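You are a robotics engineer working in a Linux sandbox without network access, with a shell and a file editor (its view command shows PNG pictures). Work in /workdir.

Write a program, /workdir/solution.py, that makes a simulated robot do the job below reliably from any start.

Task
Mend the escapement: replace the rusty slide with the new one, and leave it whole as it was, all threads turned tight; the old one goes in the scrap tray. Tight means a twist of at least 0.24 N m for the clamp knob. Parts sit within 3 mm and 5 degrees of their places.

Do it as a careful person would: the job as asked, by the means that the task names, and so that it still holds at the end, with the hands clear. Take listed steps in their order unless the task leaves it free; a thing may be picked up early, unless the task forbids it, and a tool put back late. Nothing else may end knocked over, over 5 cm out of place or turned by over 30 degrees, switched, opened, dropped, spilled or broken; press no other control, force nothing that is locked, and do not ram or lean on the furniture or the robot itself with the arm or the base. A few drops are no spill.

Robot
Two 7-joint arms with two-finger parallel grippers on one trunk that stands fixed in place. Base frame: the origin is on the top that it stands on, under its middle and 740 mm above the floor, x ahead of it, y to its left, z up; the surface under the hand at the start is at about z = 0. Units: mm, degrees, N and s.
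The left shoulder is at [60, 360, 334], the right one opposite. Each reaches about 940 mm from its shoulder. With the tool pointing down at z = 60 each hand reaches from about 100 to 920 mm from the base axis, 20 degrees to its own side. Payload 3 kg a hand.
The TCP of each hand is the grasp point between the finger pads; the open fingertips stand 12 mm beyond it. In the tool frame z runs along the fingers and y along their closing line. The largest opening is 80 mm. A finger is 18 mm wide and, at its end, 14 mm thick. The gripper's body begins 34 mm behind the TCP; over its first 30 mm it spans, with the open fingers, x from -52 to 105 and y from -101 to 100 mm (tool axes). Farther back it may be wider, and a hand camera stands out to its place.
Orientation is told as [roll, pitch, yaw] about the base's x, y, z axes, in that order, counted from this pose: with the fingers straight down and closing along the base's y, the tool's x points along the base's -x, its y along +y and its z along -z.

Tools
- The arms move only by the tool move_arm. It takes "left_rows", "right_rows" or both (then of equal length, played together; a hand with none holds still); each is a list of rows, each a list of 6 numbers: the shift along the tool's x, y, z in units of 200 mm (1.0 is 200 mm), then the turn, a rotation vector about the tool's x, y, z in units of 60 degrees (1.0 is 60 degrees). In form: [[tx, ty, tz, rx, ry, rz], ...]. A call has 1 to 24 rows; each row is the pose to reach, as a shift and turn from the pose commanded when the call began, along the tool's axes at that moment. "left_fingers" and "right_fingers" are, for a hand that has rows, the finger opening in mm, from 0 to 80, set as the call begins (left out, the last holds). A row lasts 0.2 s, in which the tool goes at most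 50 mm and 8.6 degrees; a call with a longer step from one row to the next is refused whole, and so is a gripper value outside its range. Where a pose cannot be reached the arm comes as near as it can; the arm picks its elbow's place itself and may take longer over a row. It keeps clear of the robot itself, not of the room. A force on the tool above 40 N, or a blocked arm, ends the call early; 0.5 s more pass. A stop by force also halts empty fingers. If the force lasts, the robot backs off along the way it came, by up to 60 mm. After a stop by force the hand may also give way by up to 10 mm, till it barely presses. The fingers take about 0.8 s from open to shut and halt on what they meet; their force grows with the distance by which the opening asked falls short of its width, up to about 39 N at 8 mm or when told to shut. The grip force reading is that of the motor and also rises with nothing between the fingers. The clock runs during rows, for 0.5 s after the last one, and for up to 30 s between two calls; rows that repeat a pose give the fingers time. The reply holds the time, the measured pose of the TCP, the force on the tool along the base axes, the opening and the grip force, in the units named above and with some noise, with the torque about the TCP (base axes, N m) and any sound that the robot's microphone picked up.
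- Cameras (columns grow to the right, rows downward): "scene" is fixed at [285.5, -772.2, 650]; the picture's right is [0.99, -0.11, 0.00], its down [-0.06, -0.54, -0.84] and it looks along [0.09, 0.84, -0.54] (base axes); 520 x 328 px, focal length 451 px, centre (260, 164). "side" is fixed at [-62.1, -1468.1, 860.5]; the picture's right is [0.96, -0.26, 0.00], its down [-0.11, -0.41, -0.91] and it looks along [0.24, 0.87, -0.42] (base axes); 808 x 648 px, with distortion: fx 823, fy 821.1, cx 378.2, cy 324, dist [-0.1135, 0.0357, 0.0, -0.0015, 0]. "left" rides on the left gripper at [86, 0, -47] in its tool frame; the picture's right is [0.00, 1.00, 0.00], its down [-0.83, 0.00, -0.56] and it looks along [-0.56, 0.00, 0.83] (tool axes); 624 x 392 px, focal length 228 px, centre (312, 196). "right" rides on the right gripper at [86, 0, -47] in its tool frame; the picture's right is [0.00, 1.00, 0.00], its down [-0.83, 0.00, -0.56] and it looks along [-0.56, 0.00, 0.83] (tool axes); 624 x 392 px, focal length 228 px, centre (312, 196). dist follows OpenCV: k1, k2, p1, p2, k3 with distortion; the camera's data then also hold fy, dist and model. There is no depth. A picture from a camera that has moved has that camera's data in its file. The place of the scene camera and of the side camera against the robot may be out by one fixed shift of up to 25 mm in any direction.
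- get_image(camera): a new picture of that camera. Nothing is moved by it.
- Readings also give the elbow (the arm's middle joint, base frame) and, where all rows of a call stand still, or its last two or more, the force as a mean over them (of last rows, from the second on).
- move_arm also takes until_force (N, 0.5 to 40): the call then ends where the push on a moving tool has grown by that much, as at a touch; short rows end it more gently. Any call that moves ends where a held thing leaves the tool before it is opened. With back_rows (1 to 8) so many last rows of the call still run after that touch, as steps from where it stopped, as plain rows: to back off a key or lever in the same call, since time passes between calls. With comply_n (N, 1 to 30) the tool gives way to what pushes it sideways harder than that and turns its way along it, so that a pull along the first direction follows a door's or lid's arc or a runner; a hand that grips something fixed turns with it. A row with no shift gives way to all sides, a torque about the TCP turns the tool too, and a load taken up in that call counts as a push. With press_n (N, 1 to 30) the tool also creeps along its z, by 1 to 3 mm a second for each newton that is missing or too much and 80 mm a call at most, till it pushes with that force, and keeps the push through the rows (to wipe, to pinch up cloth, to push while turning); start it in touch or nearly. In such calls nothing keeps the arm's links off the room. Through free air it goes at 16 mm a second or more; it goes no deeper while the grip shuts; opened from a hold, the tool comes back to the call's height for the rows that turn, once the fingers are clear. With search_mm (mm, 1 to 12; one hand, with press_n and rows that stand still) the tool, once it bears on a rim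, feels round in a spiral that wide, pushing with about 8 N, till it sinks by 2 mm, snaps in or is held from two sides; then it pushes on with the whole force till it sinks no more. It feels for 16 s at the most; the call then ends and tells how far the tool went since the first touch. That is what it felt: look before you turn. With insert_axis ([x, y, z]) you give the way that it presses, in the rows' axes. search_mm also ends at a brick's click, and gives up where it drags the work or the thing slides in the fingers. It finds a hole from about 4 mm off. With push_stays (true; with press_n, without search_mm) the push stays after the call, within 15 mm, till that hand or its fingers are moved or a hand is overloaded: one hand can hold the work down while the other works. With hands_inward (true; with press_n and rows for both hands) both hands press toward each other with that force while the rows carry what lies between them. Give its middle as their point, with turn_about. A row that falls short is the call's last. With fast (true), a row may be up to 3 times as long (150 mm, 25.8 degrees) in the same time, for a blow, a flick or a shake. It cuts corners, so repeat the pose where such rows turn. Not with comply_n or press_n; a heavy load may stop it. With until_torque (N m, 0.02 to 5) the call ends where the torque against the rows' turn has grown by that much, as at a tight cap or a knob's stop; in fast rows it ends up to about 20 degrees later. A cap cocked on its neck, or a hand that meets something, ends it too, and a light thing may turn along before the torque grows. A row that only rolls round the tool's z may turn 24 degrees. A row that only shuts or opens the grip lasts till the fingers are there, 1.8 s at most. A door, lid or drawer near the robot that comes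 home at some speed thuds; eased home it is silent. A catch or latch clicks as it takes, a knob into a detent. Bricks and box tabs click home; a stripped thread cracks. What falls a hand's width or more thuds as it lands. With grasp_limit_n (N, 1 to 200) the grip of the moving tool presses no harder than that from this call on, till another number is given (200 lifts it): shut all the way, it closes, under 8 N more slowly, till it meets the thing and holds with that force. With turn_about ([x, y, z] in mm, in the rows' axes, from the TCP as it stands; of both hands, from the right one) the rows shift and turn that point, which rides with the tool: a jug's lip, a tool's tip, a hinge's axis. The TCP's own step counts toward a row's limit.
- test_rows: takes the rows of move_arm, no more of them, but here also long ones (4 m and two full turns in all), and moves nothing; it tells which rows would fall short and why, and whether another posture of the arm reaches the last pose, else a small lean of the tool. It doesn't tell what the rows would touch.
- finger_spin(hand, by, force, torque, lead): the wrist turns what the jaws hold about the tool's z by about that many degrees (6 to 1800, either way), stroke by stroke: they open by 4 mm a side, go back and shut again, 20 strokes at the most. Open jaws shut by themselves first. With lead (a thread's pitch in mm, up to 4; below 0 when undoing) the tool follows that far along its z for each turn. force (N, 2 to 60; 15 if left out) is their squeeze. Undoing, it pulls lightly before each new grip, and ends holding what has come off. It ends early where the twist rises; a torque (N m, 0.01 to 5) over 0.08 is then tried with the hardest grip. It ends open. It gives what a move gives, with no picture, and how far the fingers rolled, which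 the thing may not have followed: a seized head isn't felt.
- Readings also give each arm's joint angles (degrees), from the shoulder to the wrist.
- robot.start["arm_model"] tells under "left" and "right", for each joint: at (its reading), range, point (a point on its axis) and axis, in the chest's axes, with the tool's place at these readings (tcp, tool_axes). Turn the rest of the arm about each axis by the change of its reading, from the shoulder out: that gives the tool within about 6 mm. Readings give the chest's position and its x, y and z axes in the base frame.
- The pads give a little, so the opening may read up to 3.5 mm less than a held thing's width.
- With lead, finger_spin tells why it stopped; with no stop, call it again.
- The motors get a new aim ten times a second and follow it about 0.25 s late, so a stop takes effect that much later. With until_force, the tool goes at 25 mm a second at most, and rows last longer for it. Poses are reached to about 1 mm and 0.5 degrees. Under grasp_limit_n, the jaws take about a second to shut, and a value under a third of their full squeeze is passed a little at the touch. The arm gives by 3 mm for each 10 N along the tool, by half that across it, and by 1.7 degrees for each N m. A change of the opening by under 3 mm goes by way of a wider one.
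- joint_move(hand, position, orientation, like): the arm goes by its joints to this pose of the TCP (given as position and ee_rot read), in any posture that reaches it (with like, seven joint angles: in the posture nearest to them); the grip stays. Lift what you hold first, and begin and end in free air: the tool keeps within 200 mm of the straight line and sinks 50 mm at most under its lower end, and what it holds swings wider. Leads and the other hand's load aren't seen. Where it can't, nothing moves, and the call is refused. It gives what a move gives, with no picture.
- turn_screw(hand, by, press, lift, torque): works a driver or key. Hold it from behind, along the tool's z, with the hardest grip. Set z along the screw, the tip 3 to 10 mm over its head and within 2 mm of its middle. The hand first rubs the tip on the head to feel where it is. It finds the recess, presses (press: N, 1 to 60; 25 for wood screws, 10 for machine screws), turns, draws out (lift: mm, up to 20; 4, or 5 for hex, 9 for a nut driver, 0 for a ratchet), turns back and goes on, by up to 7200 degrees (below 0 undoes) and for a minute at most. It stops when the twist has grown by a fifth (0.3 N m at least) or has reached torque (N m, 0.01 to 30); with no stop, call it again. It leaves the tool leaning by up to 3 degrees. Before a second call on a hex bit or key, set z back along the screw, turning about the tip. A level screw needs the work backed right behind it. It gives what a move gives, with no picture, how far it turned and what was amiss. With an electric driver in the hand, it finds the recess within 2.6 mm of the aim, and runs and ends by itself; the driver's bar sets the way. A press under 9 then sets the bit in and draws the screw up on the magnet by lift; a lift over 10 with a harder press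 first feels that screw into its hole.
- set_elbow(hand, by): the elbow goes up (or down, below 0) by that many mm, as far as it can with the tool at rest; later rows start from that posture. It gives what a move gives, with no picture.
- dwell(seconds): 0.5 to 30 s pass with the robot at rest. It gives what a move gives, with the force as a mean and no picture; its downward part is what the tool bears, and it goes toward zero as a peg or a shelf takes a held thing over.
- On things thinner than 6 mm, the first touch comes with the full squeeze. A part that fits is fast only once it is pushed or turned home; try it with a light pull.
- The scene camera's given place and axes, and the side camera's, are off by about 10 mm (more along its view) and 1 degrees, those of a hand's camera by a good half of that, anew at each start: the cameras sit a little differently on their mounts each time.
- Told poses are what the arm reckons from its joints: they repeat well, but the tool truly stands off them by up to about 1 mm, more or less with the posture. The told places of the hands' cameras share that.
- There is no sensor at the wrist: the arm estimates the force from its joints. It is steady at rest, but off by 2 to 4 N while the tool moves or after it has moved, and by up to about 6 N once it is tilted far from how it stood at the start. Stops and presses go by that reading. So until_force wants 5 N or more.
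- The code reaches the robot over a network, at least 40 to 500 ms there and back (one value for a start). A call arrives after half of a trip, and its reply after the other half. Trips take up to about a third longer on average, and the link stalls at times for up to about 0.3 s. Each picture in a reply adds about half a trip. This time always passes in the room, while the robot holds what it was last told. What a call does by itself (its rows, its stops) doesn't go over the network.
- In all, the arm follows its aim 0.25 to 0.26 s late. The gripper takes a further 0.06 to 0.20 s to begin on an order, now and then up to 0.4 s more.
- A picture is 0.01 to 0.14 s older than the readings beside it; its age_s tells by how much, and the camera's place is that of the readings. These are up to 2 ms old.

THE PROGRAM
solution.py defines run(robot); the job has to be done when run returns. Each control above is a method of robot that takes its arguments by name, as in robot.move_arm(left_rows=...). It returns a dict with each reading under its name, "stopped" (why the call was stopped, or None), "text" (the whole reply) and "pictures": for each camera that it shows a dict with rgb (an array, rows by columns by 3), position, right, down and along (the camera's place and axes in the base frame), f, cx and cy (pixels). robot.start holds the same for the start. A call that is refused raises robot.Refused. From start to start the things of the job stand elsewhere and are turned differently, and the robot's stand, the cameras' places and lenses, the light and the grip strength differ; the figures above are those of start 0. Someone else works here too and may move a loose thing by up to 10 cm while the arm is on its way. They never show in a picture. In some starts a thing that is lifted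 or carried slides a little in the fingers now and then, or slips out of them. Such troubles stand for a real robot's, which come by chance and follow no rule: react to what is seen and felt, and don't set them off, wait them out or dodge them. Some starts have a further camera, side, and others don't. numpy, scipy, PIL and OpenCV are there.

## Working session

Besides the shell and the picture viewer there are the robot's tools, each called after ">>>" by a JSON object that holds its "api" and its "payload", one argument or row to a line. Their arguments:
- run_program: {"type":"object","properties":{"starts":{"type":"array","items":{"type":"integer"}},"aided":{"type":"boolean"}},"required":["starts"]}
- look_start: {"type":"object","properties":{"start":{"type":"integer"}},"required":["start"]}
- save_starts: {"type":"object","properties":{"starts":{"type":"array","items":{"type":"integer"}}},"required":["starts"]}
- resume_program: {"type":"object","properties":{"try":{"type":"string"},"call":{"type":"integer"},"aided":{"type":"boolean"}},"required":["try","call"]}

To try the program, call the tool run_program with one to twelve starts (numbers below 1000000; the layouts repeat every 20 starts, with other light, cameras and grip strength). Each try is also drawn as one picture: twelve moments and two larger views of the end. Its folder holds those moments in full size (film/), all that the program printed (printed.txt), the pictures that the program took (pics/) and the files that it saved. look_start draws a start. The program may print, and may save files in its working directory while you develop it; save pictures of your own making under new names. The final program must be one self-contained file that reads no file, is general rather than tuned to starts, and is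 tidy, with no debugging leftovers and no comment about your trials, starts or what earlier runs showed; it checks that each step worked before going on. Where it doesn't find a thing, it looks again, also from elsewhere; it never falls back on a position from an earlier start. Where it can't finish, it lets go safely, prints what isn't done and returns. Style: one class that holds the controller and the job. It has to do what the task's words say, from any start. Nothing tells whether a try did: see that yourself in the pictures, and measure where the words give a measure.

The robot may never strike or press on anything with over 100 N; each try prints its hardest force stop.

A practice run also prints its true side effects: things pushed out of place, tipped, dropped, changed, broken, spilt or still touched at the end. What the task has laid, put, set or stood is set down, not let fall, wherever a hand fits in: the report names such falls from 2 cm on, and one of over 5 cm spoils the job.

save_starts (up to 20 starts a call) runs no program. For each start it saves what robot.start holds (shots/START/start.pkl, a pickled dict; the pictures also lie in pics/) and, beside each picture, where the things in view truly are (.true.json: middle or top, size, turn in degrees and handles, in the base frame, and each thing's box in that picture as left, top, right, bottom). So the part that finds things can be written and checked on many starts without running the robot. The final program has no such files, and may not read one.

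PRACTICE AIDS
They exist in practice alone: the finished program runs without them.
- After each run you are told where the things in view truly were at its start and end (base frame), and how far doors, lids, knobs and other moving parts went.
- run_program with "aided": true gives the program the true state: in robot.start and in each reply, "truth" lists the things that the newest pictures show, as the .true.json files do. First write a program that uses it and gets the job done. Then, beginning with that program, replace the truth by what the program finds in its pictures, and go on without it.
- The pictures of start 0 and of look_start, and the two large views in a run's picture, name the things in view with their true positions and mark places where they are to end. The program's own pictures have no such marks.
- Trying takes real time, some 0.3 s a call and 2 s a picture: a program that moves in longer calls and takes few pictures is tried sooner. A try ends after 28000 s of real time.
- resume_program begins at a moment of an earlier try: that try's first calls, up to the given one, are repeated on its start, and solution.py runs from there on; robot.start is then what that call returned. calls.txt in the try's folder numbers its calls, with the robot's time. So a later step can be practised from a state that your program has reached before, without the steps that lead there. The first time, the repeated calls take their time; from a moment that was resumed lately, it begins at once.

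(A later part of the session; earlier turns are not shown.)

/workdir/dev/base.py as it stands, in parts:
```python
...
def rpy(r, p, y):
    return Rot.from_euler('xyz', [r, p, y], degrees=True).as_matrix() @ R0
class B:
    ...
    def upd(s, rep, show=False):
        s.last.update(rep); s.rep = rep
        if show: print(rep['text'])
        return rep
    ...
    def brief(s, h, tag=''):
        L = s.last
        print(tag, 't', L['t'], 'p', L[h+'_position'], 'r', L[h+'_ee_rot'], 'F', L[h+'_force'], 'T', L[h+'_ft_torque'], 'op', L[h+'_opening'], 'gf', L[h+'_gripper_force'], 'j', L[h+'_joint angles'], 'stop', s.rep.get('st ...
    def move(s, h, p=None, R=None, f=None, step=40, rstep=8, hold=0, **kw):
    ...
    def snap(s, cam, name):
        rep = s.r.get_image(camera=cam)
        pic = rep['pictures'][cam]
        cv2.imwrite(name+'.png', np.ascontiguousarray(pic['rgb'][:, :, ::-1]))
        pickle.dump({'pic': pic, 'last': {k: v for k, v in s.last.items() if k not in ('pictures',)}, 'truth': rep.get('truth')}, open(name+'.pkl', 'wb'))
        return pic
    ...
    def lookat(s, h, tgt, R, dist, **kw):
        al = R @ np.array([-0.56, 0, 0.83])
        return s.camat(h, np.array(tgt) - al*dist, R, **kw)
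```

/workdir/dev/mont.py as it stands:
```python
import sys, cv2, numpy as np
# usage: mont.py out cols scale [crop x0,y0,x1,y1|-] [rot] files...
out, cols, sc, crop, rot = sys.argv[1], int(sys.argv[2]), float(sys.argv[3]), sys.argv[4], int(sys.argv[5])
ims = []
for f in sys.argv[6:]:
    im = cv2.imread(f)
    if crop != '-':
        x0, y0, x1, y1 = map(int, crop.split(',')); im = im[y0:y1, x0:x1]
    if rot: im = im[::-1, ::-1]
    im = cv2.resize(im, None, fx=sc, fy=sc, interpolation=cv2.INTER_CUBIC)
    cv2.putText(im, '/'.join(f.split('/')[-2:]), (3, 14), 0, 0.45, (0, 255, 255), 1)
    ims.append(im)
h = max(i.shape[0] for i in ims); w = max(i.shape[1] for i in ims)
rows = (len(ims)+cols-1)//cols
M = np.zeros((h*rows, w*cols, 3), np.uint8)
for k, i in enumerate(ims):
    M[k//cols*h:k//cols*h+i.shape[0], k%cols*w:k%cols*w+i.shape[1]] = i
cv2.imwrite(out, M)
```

View /workdir/v/a.png

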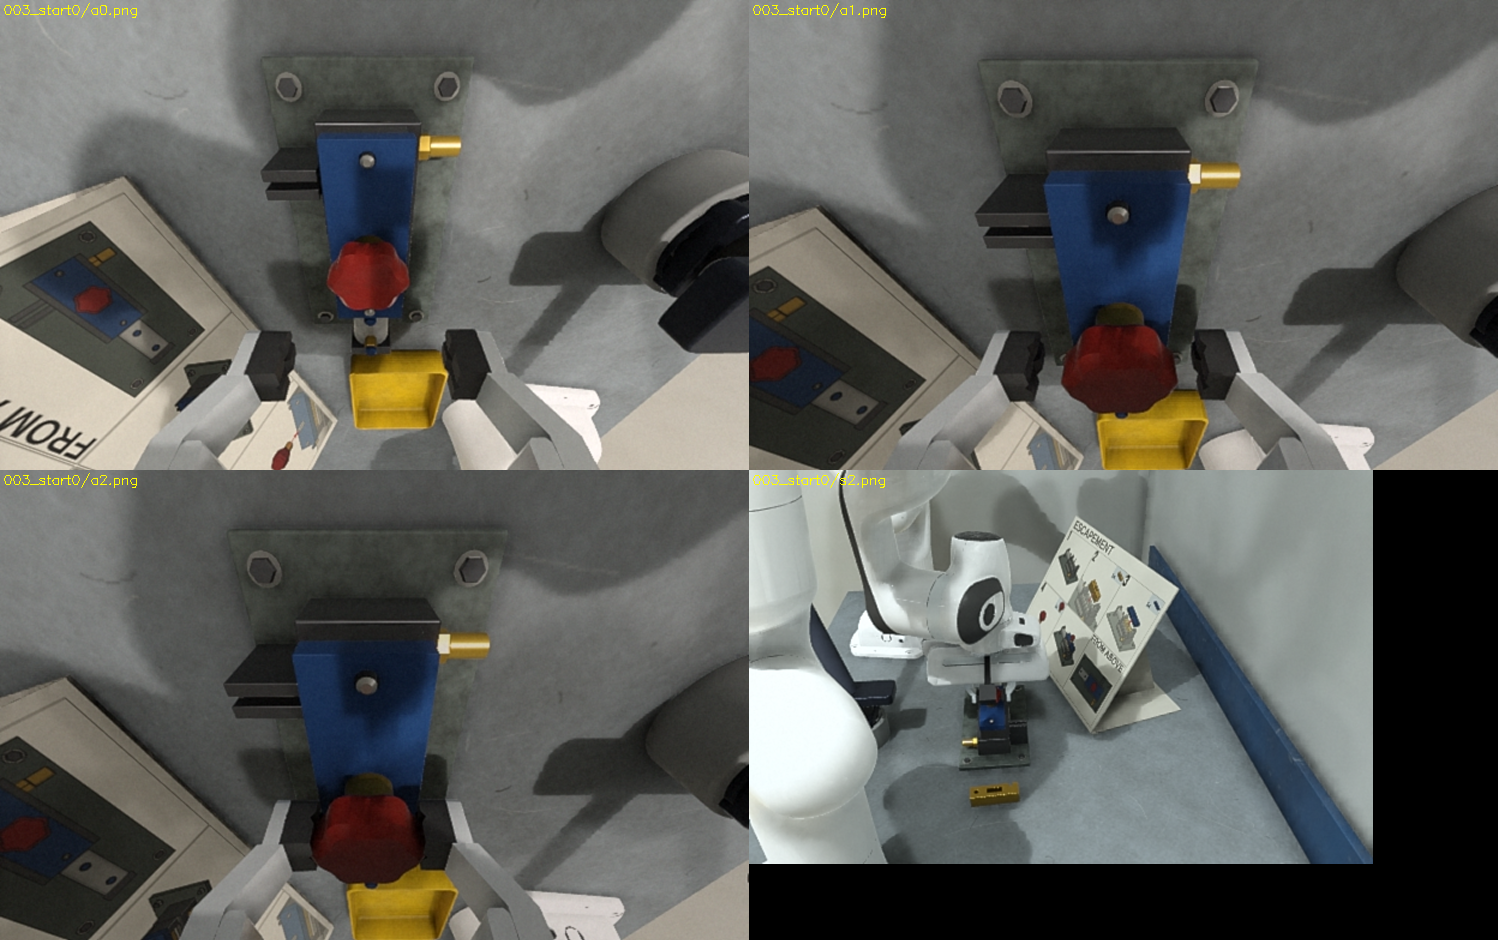

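```bash
cd /workdir; cat > dev/e3.py <<'EOF'
def tr(b):
    for t in b.last.get('truth', []):
        if t['name'] not in ('leaflet','scrap tray'): print('   ', t['name'], t['centre'], t['yaw'], t['tilt'], t['foot_top_z'])
def short(rep):
    print([l for l in rep['text'].split('\n') if not l.startswith(('left', 'chest'))], rep['stopped'])
def run(robot):
    b = B(robot)
    K = np.array([240, -20, 0.])
    b.move('right', K+[0,0,98], rpy(0,0,-58))
    for i in range(4):
        rep = b.upd(robot.finger_spin(hand='right', by=-1800, force=20, lead=-1.25)); short(rep)
        b.snap('right', f'a{i}')
        rep = b.upd(robot.get_image(camera='right')); tr(b)
        if rep['right_opening'] < 40: break
EOF
cat dev/base.py dev/e3.py > solution.py
```

```text
(no output)
```

>>> {"api": "resume_program", "payload": {
  "try": "003_start0",
  "call": 15,
  "aided": true
}}

```text
start 0: the program crashed; ended at 179 s after 4 calls; force stops 0; side effects: none; picture: runs/004_start0/film.png
truly, at the start (base frame, mm): new slide middle [241.0, -173.0, 10.0], turned 3.0 degrees; cover plate middle [240.0, -20.0, 68.0], turned -90.0 degrees; clamp knob middle [240.0, -20.0, 87.0], turned -90.0 degrees; scrap tray top [210.0, 260.0, 4.0], turned -90.0 degrees; leaflet middle [447.0, 195.0, 133.0], turned -74.0 degrees; scrap tray middle [210.0, 260.0, 15.0], turned -90.0 degrees
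truly, at the end (base frame, mm): new slide middle [241.0, -173.0, 10.0], turned 3.0 degrees; cover plate middle [240.0, -20.0, 68.0], turned -90.0 degrees; clamp knob middle [240.0, -20.0, 94.0], turned 98.0 degrees; leaflet middle [447.0, 195.0, 133.0], turned -74.0 degrees; scrap tray middle [210.0, 260.0, 15.0], turned -90.0 degrees
move t 116.5 p [239.4, -19.5, 98.1] r [0.1, 0.0, -58.1] F [-0.1, -1.9, 0.5] T [0.27, 0.11, -0.24] op 54.2 gf 0.0 j [-21.0, 18.9, 73.7, 155.8, -45.7, 25.7, -207.3] stop None
['t: 178.5', 'right_position: [239.5, -19.9, 100.5]', 'right_ee_rot: [0.1, -0.3, -66.3]', 'right_force: [0.9, -0.6, 0.0]', 'right_mean force: [0.84, -0.57, 0.03]', 'right_ft_torque: [0.0, 0.22, -0.32]', 'right_opening: 52.3', 'right_gripper_force: 0.0', 'right_joint angles: [-17.5, 12.8, 72.4, 157.1, -34.3, 22.6, -206.9]', 'right_elbow: [173.9, -313.1, 636.9]', 'fingers rolled: -710.0', 'strokes: 5'] None
    new slide [241.0, -173.0, 10.0] 3.0 0 [0.0, 20.0]
    cover plate [240.0, -20.0, 68.0] -90.0 0 [63.0, 73.0]
    clamp knob [240.0, -20.0, 94.0] 98.0 0 [79.0, 108.0]
Traceback (most recent call last):
  File "solution.py", line 58, in run
    if rep['right_opening'] < 40: break
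       ~~~^^^^^^^^^^^^^^^^^
KeyError: 'right_opening'
```

```bash
cd /workdir; ls runs
```

```text
002_start0
003_start0
004_start0
```

```bash
cd /workdir; cat runs/004_start0/calls.txt | tail -5; cat > dev/e4.py <<'EOF'
def tr(b):
    for t in b.last.get('truth', []):
        if t['name'] in ('clamp knob',): print('   ', t['name'], t['centre'], t['yaw'], t['tilt'], t['foot_top_z'])
def rows(b, h, rws, f=None, **kw):
    a = {h+'_rows': [[float(x[0])/200, float(x[1])/200, float(x[2])/200, float(x[3])/60, float(x[4])/60, float(x[5])/60] for x in rws]}
    if f is not None: a[h+'_fingers'] = f
    rep = b.upd(b.r.move_arm(**a, **kw)); b.brief(h, 'rows'); return rep
def roll(b, h, ang, dz=0, f=None, **kw):
    n = int(np.ceil(abs(ang)/23.9))
    return rows(b, h, [[0,0,dz*(i+1)/n,0,0,ang*(i+1)/n] for i in range(n)], f, **kw)
def run(robot):
    b = B(robot)
    K = np.array([240, -20, 0.])
    h = 'right'
    roll(b, h, 180)   # yaw 293.7 -> 113.7
    roll(b, h, 113.7-8)
    b.move('right', K+[0,0,101], rpy(0,0,8))
    b.snap('right', 'a0')
    for i in range(12):
        rows(b, h, [[0]*6], f=0, grasp_limit_n=20)
        roll(b, h, -180, -1.25/2)
        rows(b, h, [[0,0,-2,0,0,0]]*3)
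        print(b.rep.get('right_mean force'))
        tr(b)
        z = b.last['right_force'][2]
        if abs(z) < 3:
            rows(b, h, [[0,0,-3,0,0,0]]*3)
            if abs(b.last['right_force'][2]) < 3: 
                break
            rows(b, h, [[0,0,3,0,0,0]])
        rows(b, h, [[0,0,2,0,0,0]])
        rows(b, h, [[0]*6], f=48)
        roll(b, h, 180)
    rows(b, h, [[0,0,-10*(i+1),0,0,0] for i in range(3)])
    b.snap('right', 'a1'); b.snap('scene', 's1');  b.snap('side', 's2'); tr(b)
EOF
cat dev/base.py dev/e4.py > solution.py
```

```text
15 115.6 s get_image
16 116.5 s move_arm
17 178.5 s finger_spin
18 178.7 s get_image
19 178.9 s get_image
```

>>> {"api": "resume_program", "payload": {
  "try": "004_start0",
  "call": 17,
  "aided": true
}}

```text
start 0: the program ran to its end; ended at 192 s after 12 calls; force stops 0; side effects: esc knob is still touched; picture: runs/005_start0/film.png
truly, at the start (base frame, mm): new slide middle [241.0, -173.0, 10.0], turned 3.0 degrees; cover plate middle [240.0, -20.0, 68.0], turned -90.0 degrees; clamp knob middle [240.0, -20.0, 87.0], turned -90.0 degrees; scrap tray top [210.0, 260.0, 4.0], turned -90.0 degrees; leaflet middle [447.0, 195.0, 133.0], turned -74.0 degrees; scrap tray middle [210.0, 260.0, 15.0], turned -90.0 degrees
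truly, at the end (base frame, mm): new slide middle [241.0, -173.0, 10.0], turned 3.0 degrees; cover plate middle [240.0, -20.0, 68.0], turned -90.0 degrees; clamp knob middle [240.0, -20.0, 130.0], turned -81.0 degrees; leaflet middle [447.0, 195.0, 133.0], turned -74.0 degrees; scrap tray middle [210.0, 260.0, 15.0], turned -90.0 degrees
rows t 180.8 p [239.5, -20.1, 101.1] r [-0.1, 0.5, 113.2] F [-0.4, -1.4, 0.1] T [0.04, 0.26, -0.18] op 52.3 gf 0.0 j [13.4, 3.9, 46.7, 158.7, -9.9, 19.1, -43.8] stop None
rows t 182.4 p [239.7, -20.1, 100.8] r [-0.4, -0.3, 7.6] F [-0.3, 0.1, -0.6] T [0.15, 0.23, -0.04] op 52.3 gf 0.0 j [24.2, 3.3, 36.5, 158.8, -7.5, 18.8, 60.1] stop None
move t 183.3 p [239.6, -20.1, 100.6] r [0.3, 0.1, 8.0] F [0.3, -0.3, -0.5] T [0.1, 0.33, -0.05] op 52.3 gf 0.1 j [23.8, 3.3, 36.9, 159.0, -5.5, 18.3, 57.9] stop None
rows t 185.3 p [239.8, -20.4, 100.6] r [0.1, 0.2, 8.0] F [-0.2, -5.2, 0.8] T [0.31, 0.1, -0.27] op 35.1 gf 18.9 j [23.8, 3.3, 36.9, 158.9, -5.7, 18.5, 57.9] stop None
rows t 187.5 p [239.6, -20.2, 101.2] r [-0.1, -0.3, -171.5] F [-2.4, -5.5, 4.9] T [-0.02, 0.07, -0.09] op 35.1 gf 18.9 j [6.1, 4.4, 53.6, 158.8, -10.2, 18.9, -119.3] stop None
rows t 188.8 p [239.6, -20.3, 103.1] r [-0.3, -0.2, -171.7] F [0.2, -1.5, -1.2] T [0.18, 0.2, -0.02] op 35.1 gf 18.2 j [5.6, 3.7, 54.4, 159.0, -8.2, 18.9, -120.6] stop None
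[0.25, -1.44, -1.12]
    clamp knob [240.0, -20.0, 96.0] -81.0 1 [82.0, 111.0]
rows t 190.1 p [239.6, -20.0, 106.2] r [-0.3, -0.2, -171.6] F [-0.3, 0.6, -0.7] T [0.12, 0.23, -0.05] op 35.1 gf 19.0 j [5.2, 2.7, 55.4, 159.0, -5.7, 19.4, -122.4] stop None
rows t 191.3 p [240.2, -20.5, 136.3] r [-0.3, -0.2, -171.7] F [0.4, 0.6, -1.5] T [0.0, 0.25, -0.19] op 35.1 gf 18.9 j [4.9, -8.3, 60.6, 158.8, 17.3, 26.2, -138.7] stop None
    clamp knob [240.0, -20.0, 130.0] -81.0 1 [115.0, 144.0]
```

```bash
cd /workdir; cut -c1-200 runs/005_start0/printed.txt
```

```text
rows t 180.8 p [239.5, -20.1, 101.1] r [-0.1, 0.5, 113.2] F [-0.4, -1.4, 0.1] T [0.04, 0.26, -0.18] op 52.3 gf 0.0 j [13.4, 3.9, 46.7, 158.7, -9.9, 19.1, -43.8] stop None
rows t 182.4 p [239.7, -20.1, 100.8] r [-0.4, -0.3, 7.6] F [-0.3, 0.1, -0.6] T [0.15, 0.23, -0.04] op 52.3 gf 0.0 j [24.2, 3.3, 36.5, 158.8, -7.5, 18.8, 60.1] stop None
move t 183.3 p [239.6, -20.1, 100.6] r [0.3, 0.1, 8.0] F [0.3, -0.3, -0.5] T [0.1, 0.33, -0.05] op 52.3 gf 0.1 j [23.8, 3.3, 36.9, 159.0, -5.5, 18.3, 57.9] stop None
rows t 185.3 p [239.8, -20.4, 100.6] r [0.1, 0.2, 8.0] F [-0.2, -5.2, 0.8] T [0.31, 0.1, -0.27] op 35.1 gf 18.9 j [23.8, 3.3, 36.9, 158.9, -5.7, 18.5, 57.9] stop None
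rows t 187.5 p [239.6, -20.2, 101.2] r [-0.1, -0.3, -171.5] F [-2.4, -5.5, 4.9] T [-0.02, 0.07, -0.09] op 35.1 gf 18.9 j [6.1, 4.4, 53.6, 158.8, -10.2, 18.9, -119.3] stop None
rows t 188.8 p [239.6, -20.3, 103.1] r [-0.3, -0.2, -171.7] F [0.2, -1.5, -1.2] T [0.18, 0.2, -0.02] op 35.1 gf 18.2 j [5.6, 3.7, 54.4, 159.0, -8.2, 18.9, -120.6] stop None
[0.25, -1.44, -1.12]
    clamp knob [240.0, -20.0, 96.0] -81.0 1 [82.0, 111.0]
rows t 190.1 p [239.6, -20.0, 106.2] r [-0.3, -0.2, -171.6] F [-0.3, 0.6, -0.7] T [0.12, 0.23, -0.05] op 35.1 gf 19.0 j [5.2, 2.7, 55.4, 159.0, -5.7, 19.4, -122.4] stop None
rows t 191.3 p [240.2, -20.5, 136.3] r [-0.3, -0.2, -171.7] F [0.4, 0.6, -1.5] T [0.0, 0.25, -0.19] op 35.1 gf 18.9 j [4.9, -8.3, 60.6, 158.8, 17.3, 26.2, -138.7] stop None
    clamp knob [240.0, -20.0, 130.0] -81.0 1 [115.0, 144.0]
```

```bash
cd /workdir; R=runs/005_start0; tail -3 $R/calls.txt; python3 dev/mont.py v/a.png 2 1.2 - 0 $R/a0.png $R/a1.png $R/s1.png
```

```text
27 191.5 s get_image
28 191.7 s get_image
29 192.0 s get_image
```

View /workdir/v/a.png

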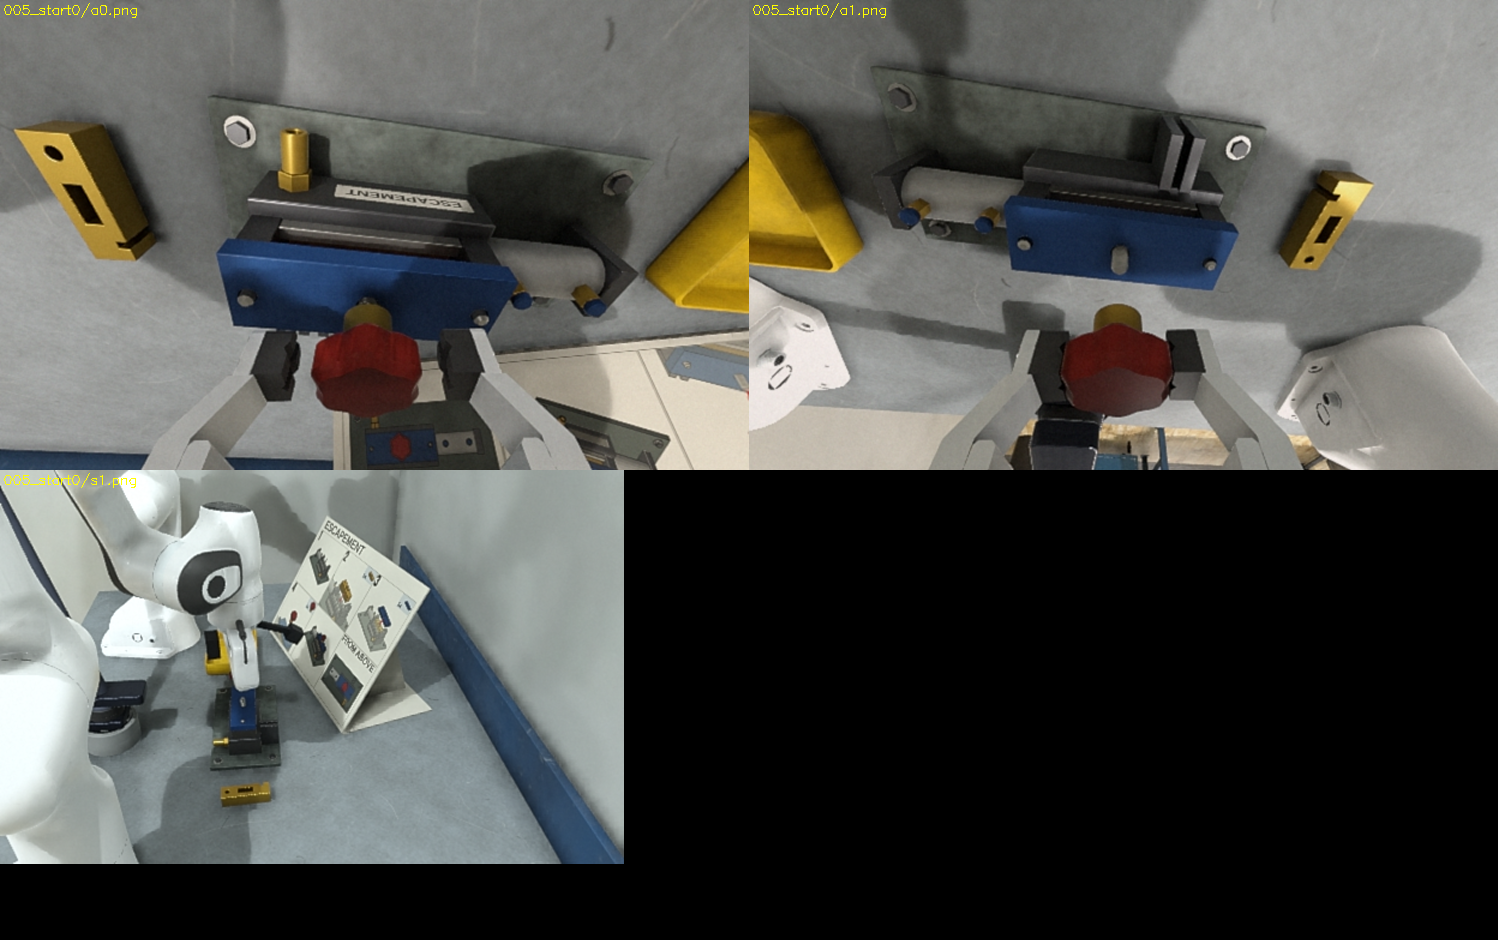

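```bash
cd /workdir; cat >> dev/base.py <<'EOF'
def tr(b, *names):
    for t in b.last.get('truth', []):
        if t['name'] in names: print('   ', t['name'], t['centre'], t['yaw'], t['tilt'], t['foot_top_z'])
def rows(b, h, rws, f=None, **kw):
    a = {h+'_rows': [[float(x[0])/200, float(x[1])/200, float(x[2])/200, float(x[3])/60, float(x[4])/60, float(x[5])/60] for x in rws]}
    if f is not None: a[h+'_fingers'] = f
    rep = b.upd(b.r.move_arm(**a, **kw)); b.brief(h, 'rows'); return rep
def roll(b, h, ang, dz=0, f=None, **kw):
    n = int(np.ceil(abs(ang)/23.9))
    return rows(b, h, [[0,0,dz*(i+1)/n,0,0,ang*(i+1)/n] for i in range(n)], f, **kw)
def down(b, h, dz, step=3, **kw):
    n = int(np.ceil(abs(dz)/step))
    return rows(b, h, [[0,0,dz*(i+1)/n,0,0,0] for i in range(n)], **kw)
EOF
cat > dev/e5.py <<'EOF'
def run(robot):
    b = B(robot)
    K = np.array([240, -20, 0.])
    h = 'right'
    b.move(h, K+[0,0,160], rpy(0,0,90))
    b.move(h, [420,-140,160], rpy(0,0,90))
    b.move(h, [420,-140,35], rpy(0,0,90))
    down(b, h, 20, 1, until_force=6); print(b.rep['text'].split('chest axes')[1]); tr(b, 'clamp knob')
    b.snap(h, 'k0')
    rows(b, h, [[0]*6], f=60)
    b.move(h, [420,-140,80], rpy(0,0,90)); b.snap(h, 'k1'); tr(b, 'clamp knob')
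    b.move(h, [420,-140,160], rpy(0,0,90))
    b.move(h, K+[0,0,160], rpy(0,0,90), f=62)
    b.move(h, K+[0,0,110], rpy(0,0,90)); b.snap(h, 'c0')
    b.move(h, K+[0,0,76], rpy(0,0,90), step=10)
    b.snap(h, 'c1')
    rows(b, h, [[0]*6], f=0, grasp_limit_n=30)
    b.snap(h, 'c2')
    down(b, h, -40, 4); tr(b, 'cover plate'); b.snap(h, 'c3')
    b.move(h, K+[0,0,150], rpy(0,0,90))
    b.move(h, [420,-270,150], rpy(0,0,90))
    b.move(h, [420,-270,25], rpy(0,0,90)); b.snap(h, 'c4')
    down(b, h, 20, 1, until_force=6); tr(b, 'cover plate')
    rows(b, h, [[0]*6], f=62)
    b.move(h, [420,-270,70], rpy(0,0,90)); b.snap(h, 'c5'); tr(b, 'cover plate')
    b.move(h, [420,-270,160], rpy(0,0,90))
    b.move(h, K+[0,0,160], rpy(0,0,90), f=80)
    b.move(h, K+[0,0,105], rpy(0,0,90)); b.snap(h, 'i0')
    b.move(h, K+[0,0,105], rpy(0,0,0)); b.snap(h, 'i1')
    b.lookat(h, K+[0,0,60], rpy(0,30,0), 140); b.snap(h, 'i2')
    b.move(h, K+[0,0,120], rpy(0,0,0))
    b.move(h, K+[0,0,105], rpy(0,0,90))
    b.move(h, K+[0,0,105], rpy(0,0,180)); b.snap(h, 'i3')
    b.move(h, K+[0,0,105], rpy(0,0,90))
    b.snap('scene', 's1')
EOF
cat dev/base.py dev/e5.py > solution.py
```

```text
(no output)
```

>>> {"api": "resume_program", "payload": {
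  "try": "005_start0",
  "call": 26,
  "aided": true
}}

```text
start 0: the program ran to its end; ended at 248 s after 40 calls; force stops 0; side effects: none; picture: runs/006_start0/film.png
truly, at the start (base frame, mm): new slide middle [241.0, -173.0, 10.0], turned 3.0 degrees; cover plate middle [240.0, -20.0, 68.0], turned -90.0 degrees; clamp knob middle [240.0, -20.0, 87.0], turned -90.0 degrees; scrap tray top [210.0, 260.0, 4.0], turned -90.0 degrees; leaflet middle [447.0, 195.0, 133.0], turned -74.0 degrees; scrap tray middle [210.0, 260.0, 15.0], turned -90.0 degrees
truly, at the end (base frame, mm): new slide middle [241.0, -173.0, 10.0], turned 3.0 degrees; cover plate middle [420.0, -270.0, 5.0], turned -90.0 degrees; clamp knob middle [420.0, -140.0, 15.0], turned -180.0 degrees; rusty slide middle [240.0, -20.0, 52.0], turned -90.0 degrees; scrap tray top [210.0, 260.0, 4.0], turned -90.0 degrees; leaflet middle [447.0, 195.0, 133.0], turned -74.0 degrees; scrap tray middle [210.0, 260.0, 15.0], turned -90.0 degrees
419.3, -268.7, 24.9] r [0.2, -0.1, 89.9] F [-0.6, -1.0, -0.9] T [0.05, 0.11, 0.02] op 41.9 gf 27.1 j [-14.5, 20.2, 18.2, 155.0, -46.0, 8.5, -41.5] stop None
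rows t 224.4 p [419.7, -269.1, 14.0] r [0.2, -0.1, 89.9] F [0.1, -0.7, -0.2] T [0.08, 0.18, -0.26] op 41.9 gf 27.4 j [-11.4, 22.4, 14.5, 153.8, -49.2, 7.0, -38.8] stop stopped in row 14 (right hand): the force on the tool changed by as much as was asked; the commanded pose now lies on the row's line, as far along as the tool got
    cover plate [420.0, -270.0, 5.0] -90.0 0 [0.0, 10.0]
rows t 225.5 p [419.7, -269.1, 13.9] r [0.2, -0.2, 89.9] F [-0.2, -1.0, -0.5] T [0.09, 0.22, -0.13] op 61.9 gf 0.0 j [-11.4, 22.4, 14.5, 153.8, -49.2, 7.0, -38.8] stop None
move t 226.5 p [419.7, -269.7, 70.1] r [-0.3, 0.4, 89.9] F [-0.5, -1.9, 0.8] T [0.26, 0.21, -0.11] op 61.9 gf 0.0 j [-28.2, 10.2, 35.7, 159.5, -28.5, 13.5, -55.1] stop None
    cover plate [420.0, -270.0, 5.0] -90.0 0 [0.0, 10.0]
move t 228.1 p [420.1, -270.8, 160.1] r [0.0, 0.1, 89.9] F [-1.1, 1.1, 1.3] T [-0.11, -0.01, -0.16] op 61.9 gf 0.1 j [-29.8, -15.3, 48.1, 160.5, 21.7, 31.8, -91.3] stop None
move t 230.5 p [238.6, -21.0, 161.8] r [0.2, -0.2, 90.2] F [0.1, -1.2, -1.0] T [0.13, 0.23, -0.16] op 80.0 gf 0.0 j [-4.3, -24.9, 73.1, 156.5, 40.8, 38.5, -57.0] stop None
move t 231.6 p [240.5, -19.0, 105.1] r [-0.1, 0.2, 90.2] F [0.2, 0.2, -0.2] T [-0.08, 0.13, -0.2] op 80.0 gf 0.0 j [-32.5, -16.0, 102.8, 156.4, 38.8, 25.1, -55.4] stop None
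move t 234.9 p [240.0, -20.7, 104.9] r [0.3, 0.1, -0.3] F [0.0, -0.1, 0.8] T [0.02, 0.3, -0.19] op 80.0 gf 0.0 j [-25.8, -33.1, 99.1, 153.9, 62.2, 37.8, 19.2] stop None
move t 236.7 p [281.3, -19.5, 115.8] r [0.1, 30.0, 0.3] F [-0.4, 0.1, 1.4] T [0.19, 0.14, -0.23] op 80.0 gf 0.1 j [-61.3, -29.8, 110.7, 137.9, 53.2, 69.8, 9.5] stop None
move t 238.5 p [240.0, -19.7, 120.1] r [-0.1, -0.1, -0.1] F [0.4, 0.3, 1.5] T [0.14, 0.26, -0.05] op 80.0 gf 0.1 j [-21.4, -32.8, 93.8, 154.3, 58.3, 39.4, 21.8] stop None
move t 241.6 p [239.9, -20.0, 105.3] r [0.2, -0.3, 90.1] F [-1.3, -1.6, 0.1] T [0.3, 0.04, 0.01] op 80.0 gf 0.0 j [-33.2, -13.4, 102.7, 157.2, 35.2, 23.6, -53.2] stop None
move t 244.6 p [240.1, -20.2, 104.9] r [0.4, 0.1, -179.9] F [-0.4, -0.7, -0.5] T [0.18, 0.16, -0.09] op 80.0 gf 0.1 j [-49.4, -4.7, 114.4, 158.6, 11.7, 20.1, -126.1] stop None
move t 247.9 p [240.3, -20.0, 104.5] r [0.2, -0.1, 89.7] F [-1.0, 0.2, -0.7] T [-0.07, 0.08, -0.12] op 80.0 gf 0.1 j [-34.2, -13.3, 103.6, 157.1, 34.7, 23.5, -52.4] stop None
```

```bash
cd /workdir; R=runs/006_start0; cut -c1-150 $R/printed.txt | head -32;  python3 dev/mont.py v/a.png 2 1.7 90,20,530,330 0 $R/i0.png $R/i1.png $R/i2.png $R/i3.png; python3 dev/mont.py v/b.png 3 1 60,0,560,392 0 $R/k0.png $R/k1.png $R/c0.png $R/c2.png $R/c3.png $R/c5.png
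```

```text
move t 194.6 p [239.9, -19.8, 160.4] r [-0.4, 0.1, 90.2] F [-0.4, 0.1, -0.1] T [-0.03, 0.18, -0.16] op 35.1 gf 18.0 j [-4.2, -23.5, 73.0, 156.6, 38.4,
move t 196.4 p [420.3, -140.5, 159.0] r [0.2, 0.0, 89.8] F [0.2, -0.2, 0.5] T [0.07, 0.06, -0.1] op 35.1 gf 19.5 j [-36.9, -7.6, 70.2, 151.6, 13.8, 31
move t 197.9 p [419.4, -140.3, 34.1] r [0.2, 0.1, 89.9] F [-0.7, -1.6, -0.6] T [0.33, 0.05, -0.02] op 35.1 gf 18.9 j [-12.5, 25.8, 34.4, 146.3, -50.3,
rows t 201.9 p [419.1, -140.1, 21.2] r [0.2, 0.0, 89.8] F [-0.1, -0.2, 0.2] T [0.02, 0.24, -0.13] op 35.1 gf 18.3 j [-9.9, 27.9, 31.2, 145.1, -53.4, 1
: [[1.0, 0.0, 0.0], [0.0, 1.0, 0.0], [0.0, 0.0, 1.0]]
stopped in row 17 (right hand): the force on the tool changed by as much as was asked; the commanded pose now lies on the row's line, as far along as 
    clamp knob [420.0, -140.0, 15.0] -180.0 0 [0.0, 29.0]
rows t 203.4 p [419.1, -140.1, 21.2] r [0.2, 0.0, 89.8] F [-0.1, -0.2, 0.2] T [-0.01, 0.25, -0.11] op 60.1 gf 0.2 j [-9.8, 27.9, 31.2, 145.1, -53.4, 1
move t 204.5 p [419.9, -140.1, 80.3] r [0.0, 0.0, 90.4] F [0.5, -0.7, -0.2] T [0.11, 0.25, -0.2] op 60.1 gf 0.1 j [-22.7, 17.6, 47.3, 149.8, -36.2, 22
    clamp knob [420.0, -140.0, 15.0] -180.0 0 [0.0, 29.0]
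move t 206.0 p [419.8, -139.7, 160.2] r [0.0, -0.1, 89.9] F [0.1, -0.5, -0.4] T [0.19, 0.1, -0.24] op 60.1 gf 0.1 j [-38.3, -9.0, 72.2, 151.7, 16.5, 3
move t 208.0 p [240.0, -19.5, 158.9] r [0.0, -0.1, 89.8] F [-0.9, -2.1, 0.9] T [0.16, 0.1, -0.09] op 62.1 gf 0.1 j [-5.4, -23.8, 74.1, 156.4, 39.8, 37
move t 209.1 p [240.6, -20.4, 110.5] r [-0.3, 0.4, 90.3] F [0.1, -1.3, -2.1] T [0.18, 0.27, -0.02] op 62.1 gf 0.2 j [-28.4, -14.7, 98.0, 157.1, 35.1, 
move t 210.8 p [239.6, -19.7, 75.8] r [0.2, -0.1, 89.7] F [-0.8, -0.7, -0.1] T [0.18, 0.04, -0.14] op 62.1 gf 0.2 j [-50.2, -18.3, 122.4, 155.0, 47.4,
rows t 212.7 p [239.4, -19.7, 75.9] r [0.2, -0.2, 89.7] F [-0.8, -0.6, 0.0] T [0.23, 0.04, -0.1] op 41.9 gf 27.4 j [-50.2, -18.2, 122.4, 155.0, 47.4, 
rows t 215.8 p [239.2, -19.5, 116.1] r [0.2, -0.2, 89.7] F [1.0, -1.4, -1.8] T [0.24, 0.3, -0.23] op 41.9 gf 27.1 j [-24.3, -12.6, 93.1, 157.6, 31.7, 
    cover plate [239.0, -20.0, 108.0] -90.0 0 [103.0, 113.0]
move t 216.9 p [240.8, -20.6, 149.2] r [-0.2, 0.2, 90.2] F [-1.0, -1.7, -1.2] T [0.28, 0.11, -0.23] op 41.9 gf 27.0 j [-6.3, -19.8, 74.9, 157.1, 35.7,
move t 219.2 p [419.4, -270.9, 148.9] r [0.1, -0.2, 89.9] F [0.2, -1.9, -1.3] T [0.3, 0.27, -0.22] op 41.9 gf 27.1 j [-28.4, -12.2, 46.3, 161.0, 19.0,
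move t 220.7 p [419.3, -268.7, 24.9] r [0.2, -0.1, 89.9] F [-0.6, -1.0, -0.9] T [0.05, 0.11, 0.02] op 41.9 gf 27.1 j [-14.5, 20.2, 18.2, 155.0, -46.0,
rows t 224.4 p [419.7, -269.1, 14.0] r [0.2, -0.1, 89.9] F [0.1, -0.7, -0.2] T [0.08, 0.18, -0.26] op 41.9 gf 27.4 j [-11.4, 22.4, 14.5, 153.8, -49.2,
    cover plate [420.0, -270.0, 5.0] -90.0 0 [0.0, 10.0]
rows t 225.5 p [419.7, -269.1, 13.9] r [0.2, -0.2, 89.9] F [-0.2, -1.0, -0.5] T [0.09, 0.22, -0.13] op 61.9 gf 0.0 j [-11.4, 22.4, 14.5, 153.8, -49.2,
move t 226.5 p [419.7, -269.7, 70.1] r [-0.3, 0.4, 89.9] F [-0.5, -1.9, 0.8] T [0.26, 0.21, -0.11] op 61.9 gf 0.0 j [-28.2, 10.2, 35.7, 159.5, -28.5, 
    cover plate [420.0, -270.0, 5.0] -90.0 0 [0.0, 10.0]
move t 228.1 p [420.1, -270.8, 160.1] r [0.0, 0.1, 89.9] F [-1.1, 1.1, 1.3] T [-0.11, -0.01, -0.16] op 61.9 gf 0.1 j [-29.8, -15.3, 48.1, 160.5, 21.7,
move t 230.5 p [238.6, -21.0, 161.8] r [0.2, -0.2, 90.2] F [0.1, -1.2, -1.0] T [0.13, 0.23, -0.16] op 80.0 gf 0.0 j [-4.3, -24.9, 73.1, 156.5, 40.8, 3
move t 231.6 p [240.5, -19.0, 105.1] r [-0.1, 0.2, 90.2] F [0.2, 0.2, -0.2] T [-0.08, 0.13, -0.2] op 80.0 gf 0.0 j [-32.5, -16.0, 102.8, 156.4, 38.8, 
move t 234.9 p [240.0, -20.7, 104.9] r [0.3, 0.1, -0.3] F [0.0, -0.1, 0.8] T [0.02, 0.3, -0.19] op 80.0 gf 0.0 j [-25.8, -33.1, 99.1, 153.9, 62.2, 37.
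move t 236.7 p [281.3, -19.5, 115.8] r [0.1, 30.0, 0.3] F [-0.4, 0.1, 1.4] T [0.19, 0.14, -0.23] op 80.0 gf 0.1 j [-61.3, -29.8, 110.7, 137.9, 53.2, 6
move t 238.5 p [240.0, -19.7, 120.1] r [-0.1, -0.1, -0.1] F [0.4, 0.3, 1.5] T [0.14, 0.26, -0.05] op 80.0 gf 0.1 j [-21.4, -32.8, 93.8, 154.3, 58.3, 3
move t 241.6 p [239.9, -20.0, 105.3] r [0.2, -0.3, 90.1] F [-1.3, -1.6, 0.1] T [0.3, 0.04, 0.01] op 80.0 gf 0.0 j [-33.2, -13.4, 102.7, 157.2, 35.2, 2
```

View /workdir/v/a.png

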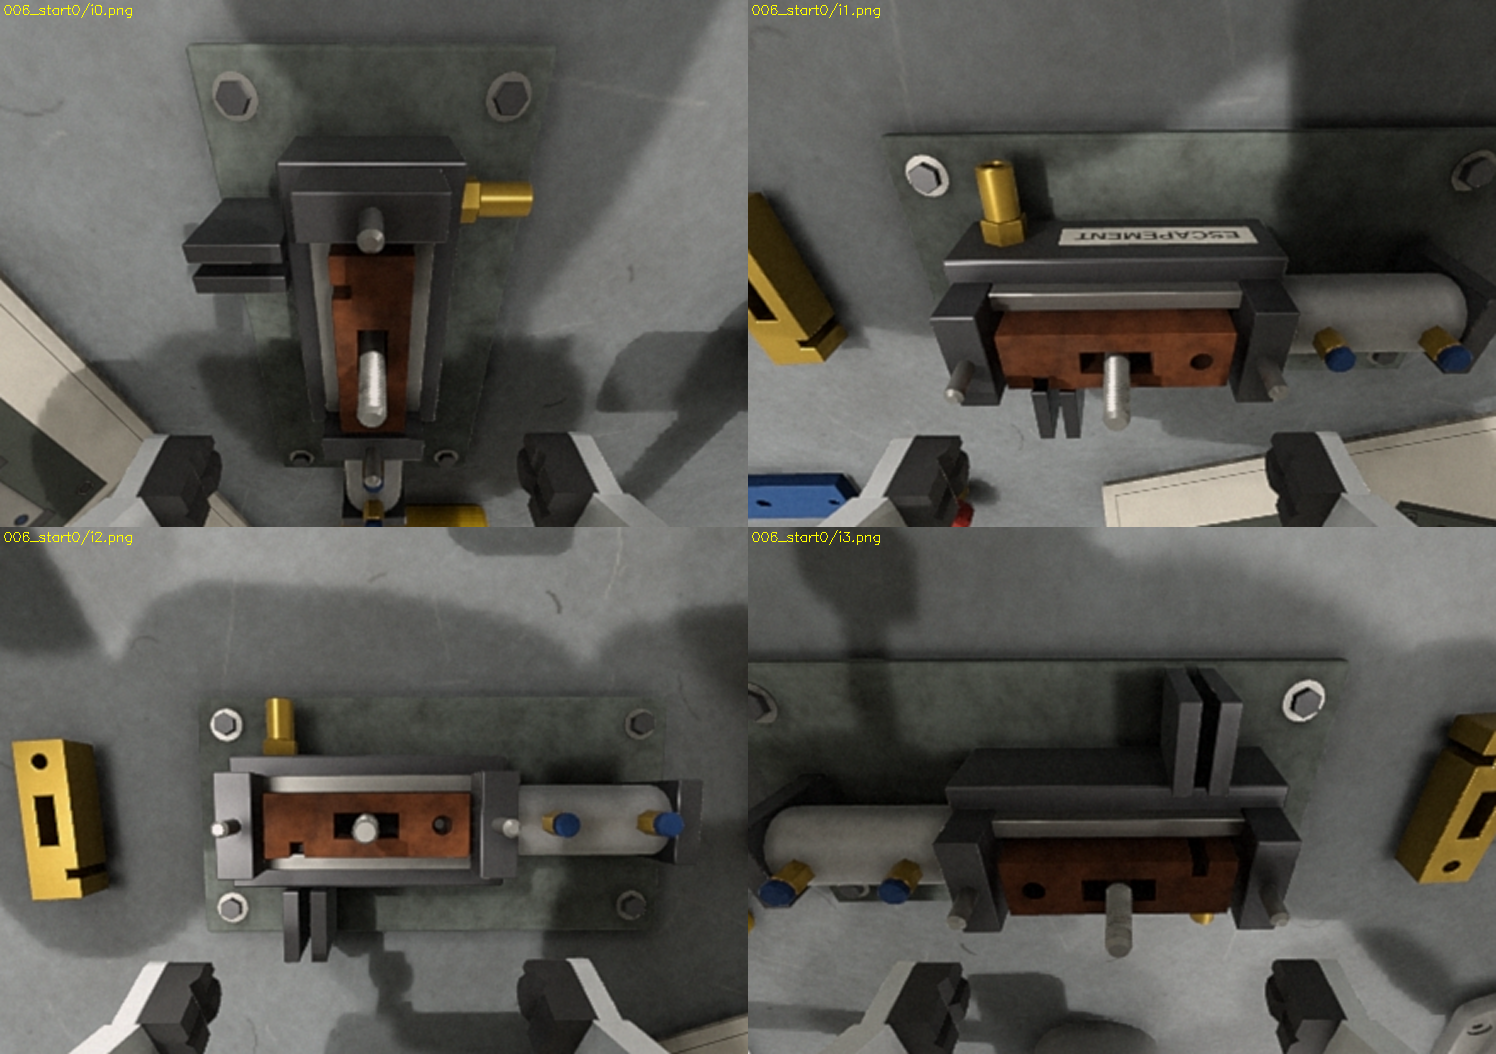

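View /workdir/v/b.png

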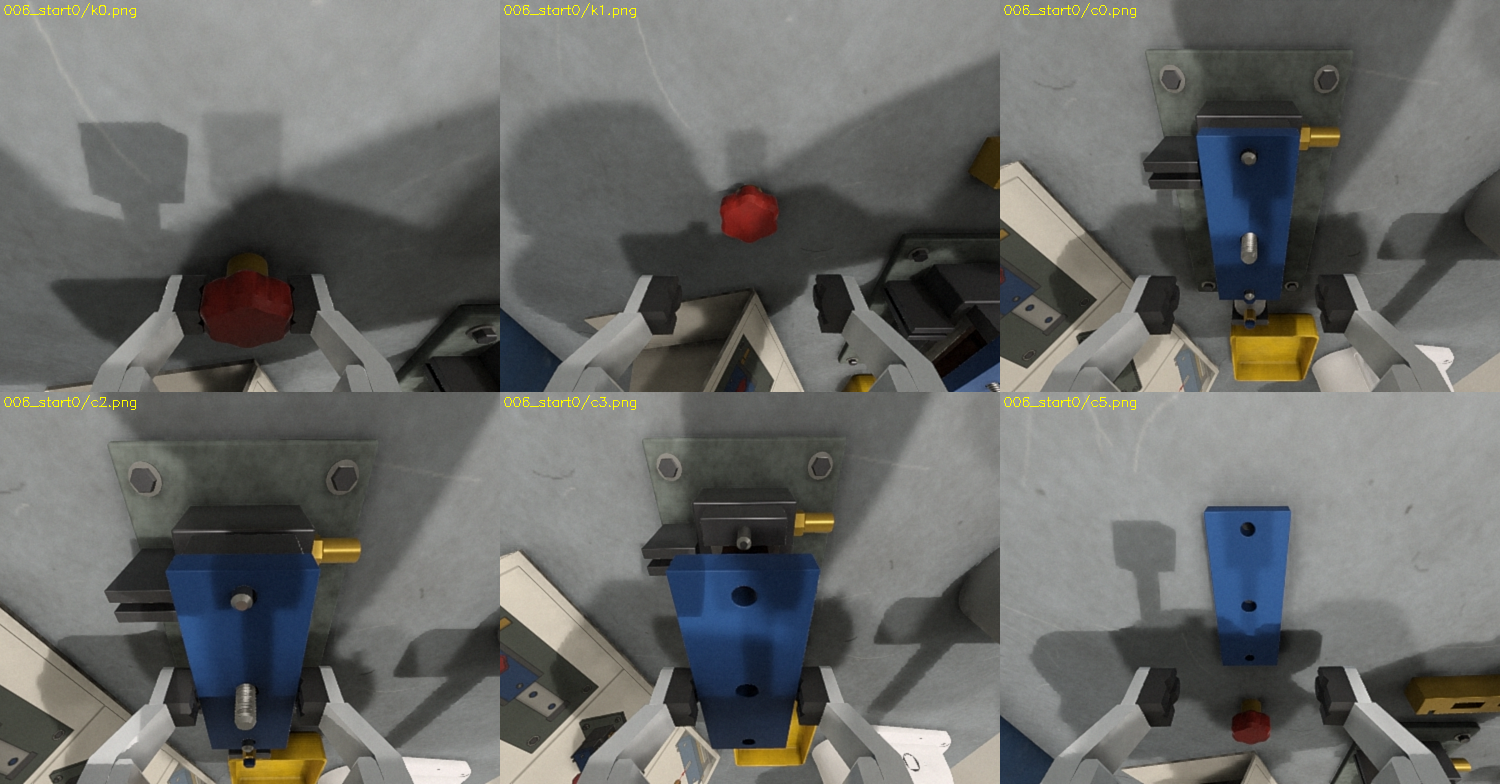

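```bash
cd /workdir; tail -1 runs/006_start0/calls.txt; cat > dev/e6.py <<'EOF'
def run(robot):
    b = B(robot)
    K = np.array([240, -20, 0.])
    h = 'right'
    b.move(h, K+[0,0,80], rpy(0,0,90), f=40)
    down(b, h, 25, 1.5, until_force=6); b.snap(h, 'r0')
    b.move(h, K+[0,0,64], rpy(0,0,90))
    rows(b, h, [[0]*6], f=0, grasp_limit_n=30); b.snap(h, 'r1')
    down(b, h, -60, 4); tr(b, 'rusty slide'); b.snap(h, 'r2')
    b.move(h, K+[0,0,170], rpy(0,0,90))
    b.move(h, [215,245,170], rpy(0,0,90))
    b.move(h, [215,245,45], rpy(0,0,90)); b.snap(h, 'r3')
    down(b, h, 25, 1.5, until_force=6); tr(b, 'rusty slide'); b.snap('scene', 's0')
    rows(b, h, [[0]*6], f=40)
    b.move(h, [215,245,170], rpy(0,0,90)); b.snap(h, 'r4')
    b.move(h, K+[0,0,160], rpy(0,0,90), f=80)
    b.move(h, K+[0,0,105], rpy(0,0,90)); b.snap(h, 'i0')
    b.move(h, K+[0,0,105], rpy(0,0,0)); b.snap(h, 'i1')
    b.lookat(h, K+[0,0,60], rpy(0,30,0), 140); b.snap(h, 'i2')
    b.move(h, K+[0,0,120], rpy(0,0,0))
    b.move(h, K+[0,0,105], rpy(0,0,90))
    b.move(h, K+[0,0,105], rpy(0,0,180)); b.snap(h, 'i3')
    b.move(h, K+[0,0,150], rpy(0,0,180))
    b.move(h, [241,-173,150], rpy(0,0,183), f=50)
    b.move(h, [241,-173,60], rpy(0,0,183)); b.snap(h, 'n0')
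    b.move(h, [241,-173,22], rpy(0,0,183), step=10)
    rows(b, h, [[0]*6], f=0, grasp_limit_n=30); b.snap(h, 'n1')
    b.move(h, [241,-173,150], rpy(0,0,183)); tr(b, 'new slide')
    b.move(h, K+[0,0,150], rpy(0,0,90))
    b.move(h, K+[0,0,115], rpy(0,0,90)); b.snap(h, 'n2'); tr(b, 'new slide')
    down(b, h, 24, 1.5, until_force=6); tr(b, 'new slide'); b.snap(h, 'n3')
    down(b, h, 32, 1.5, until_force=6); tr(b, 'new slide'); b.snap(h, 'n4')
EOF
cat dev/base.py dev/e6.py > solution.py
```

```text
66 248.1 s get_image
```

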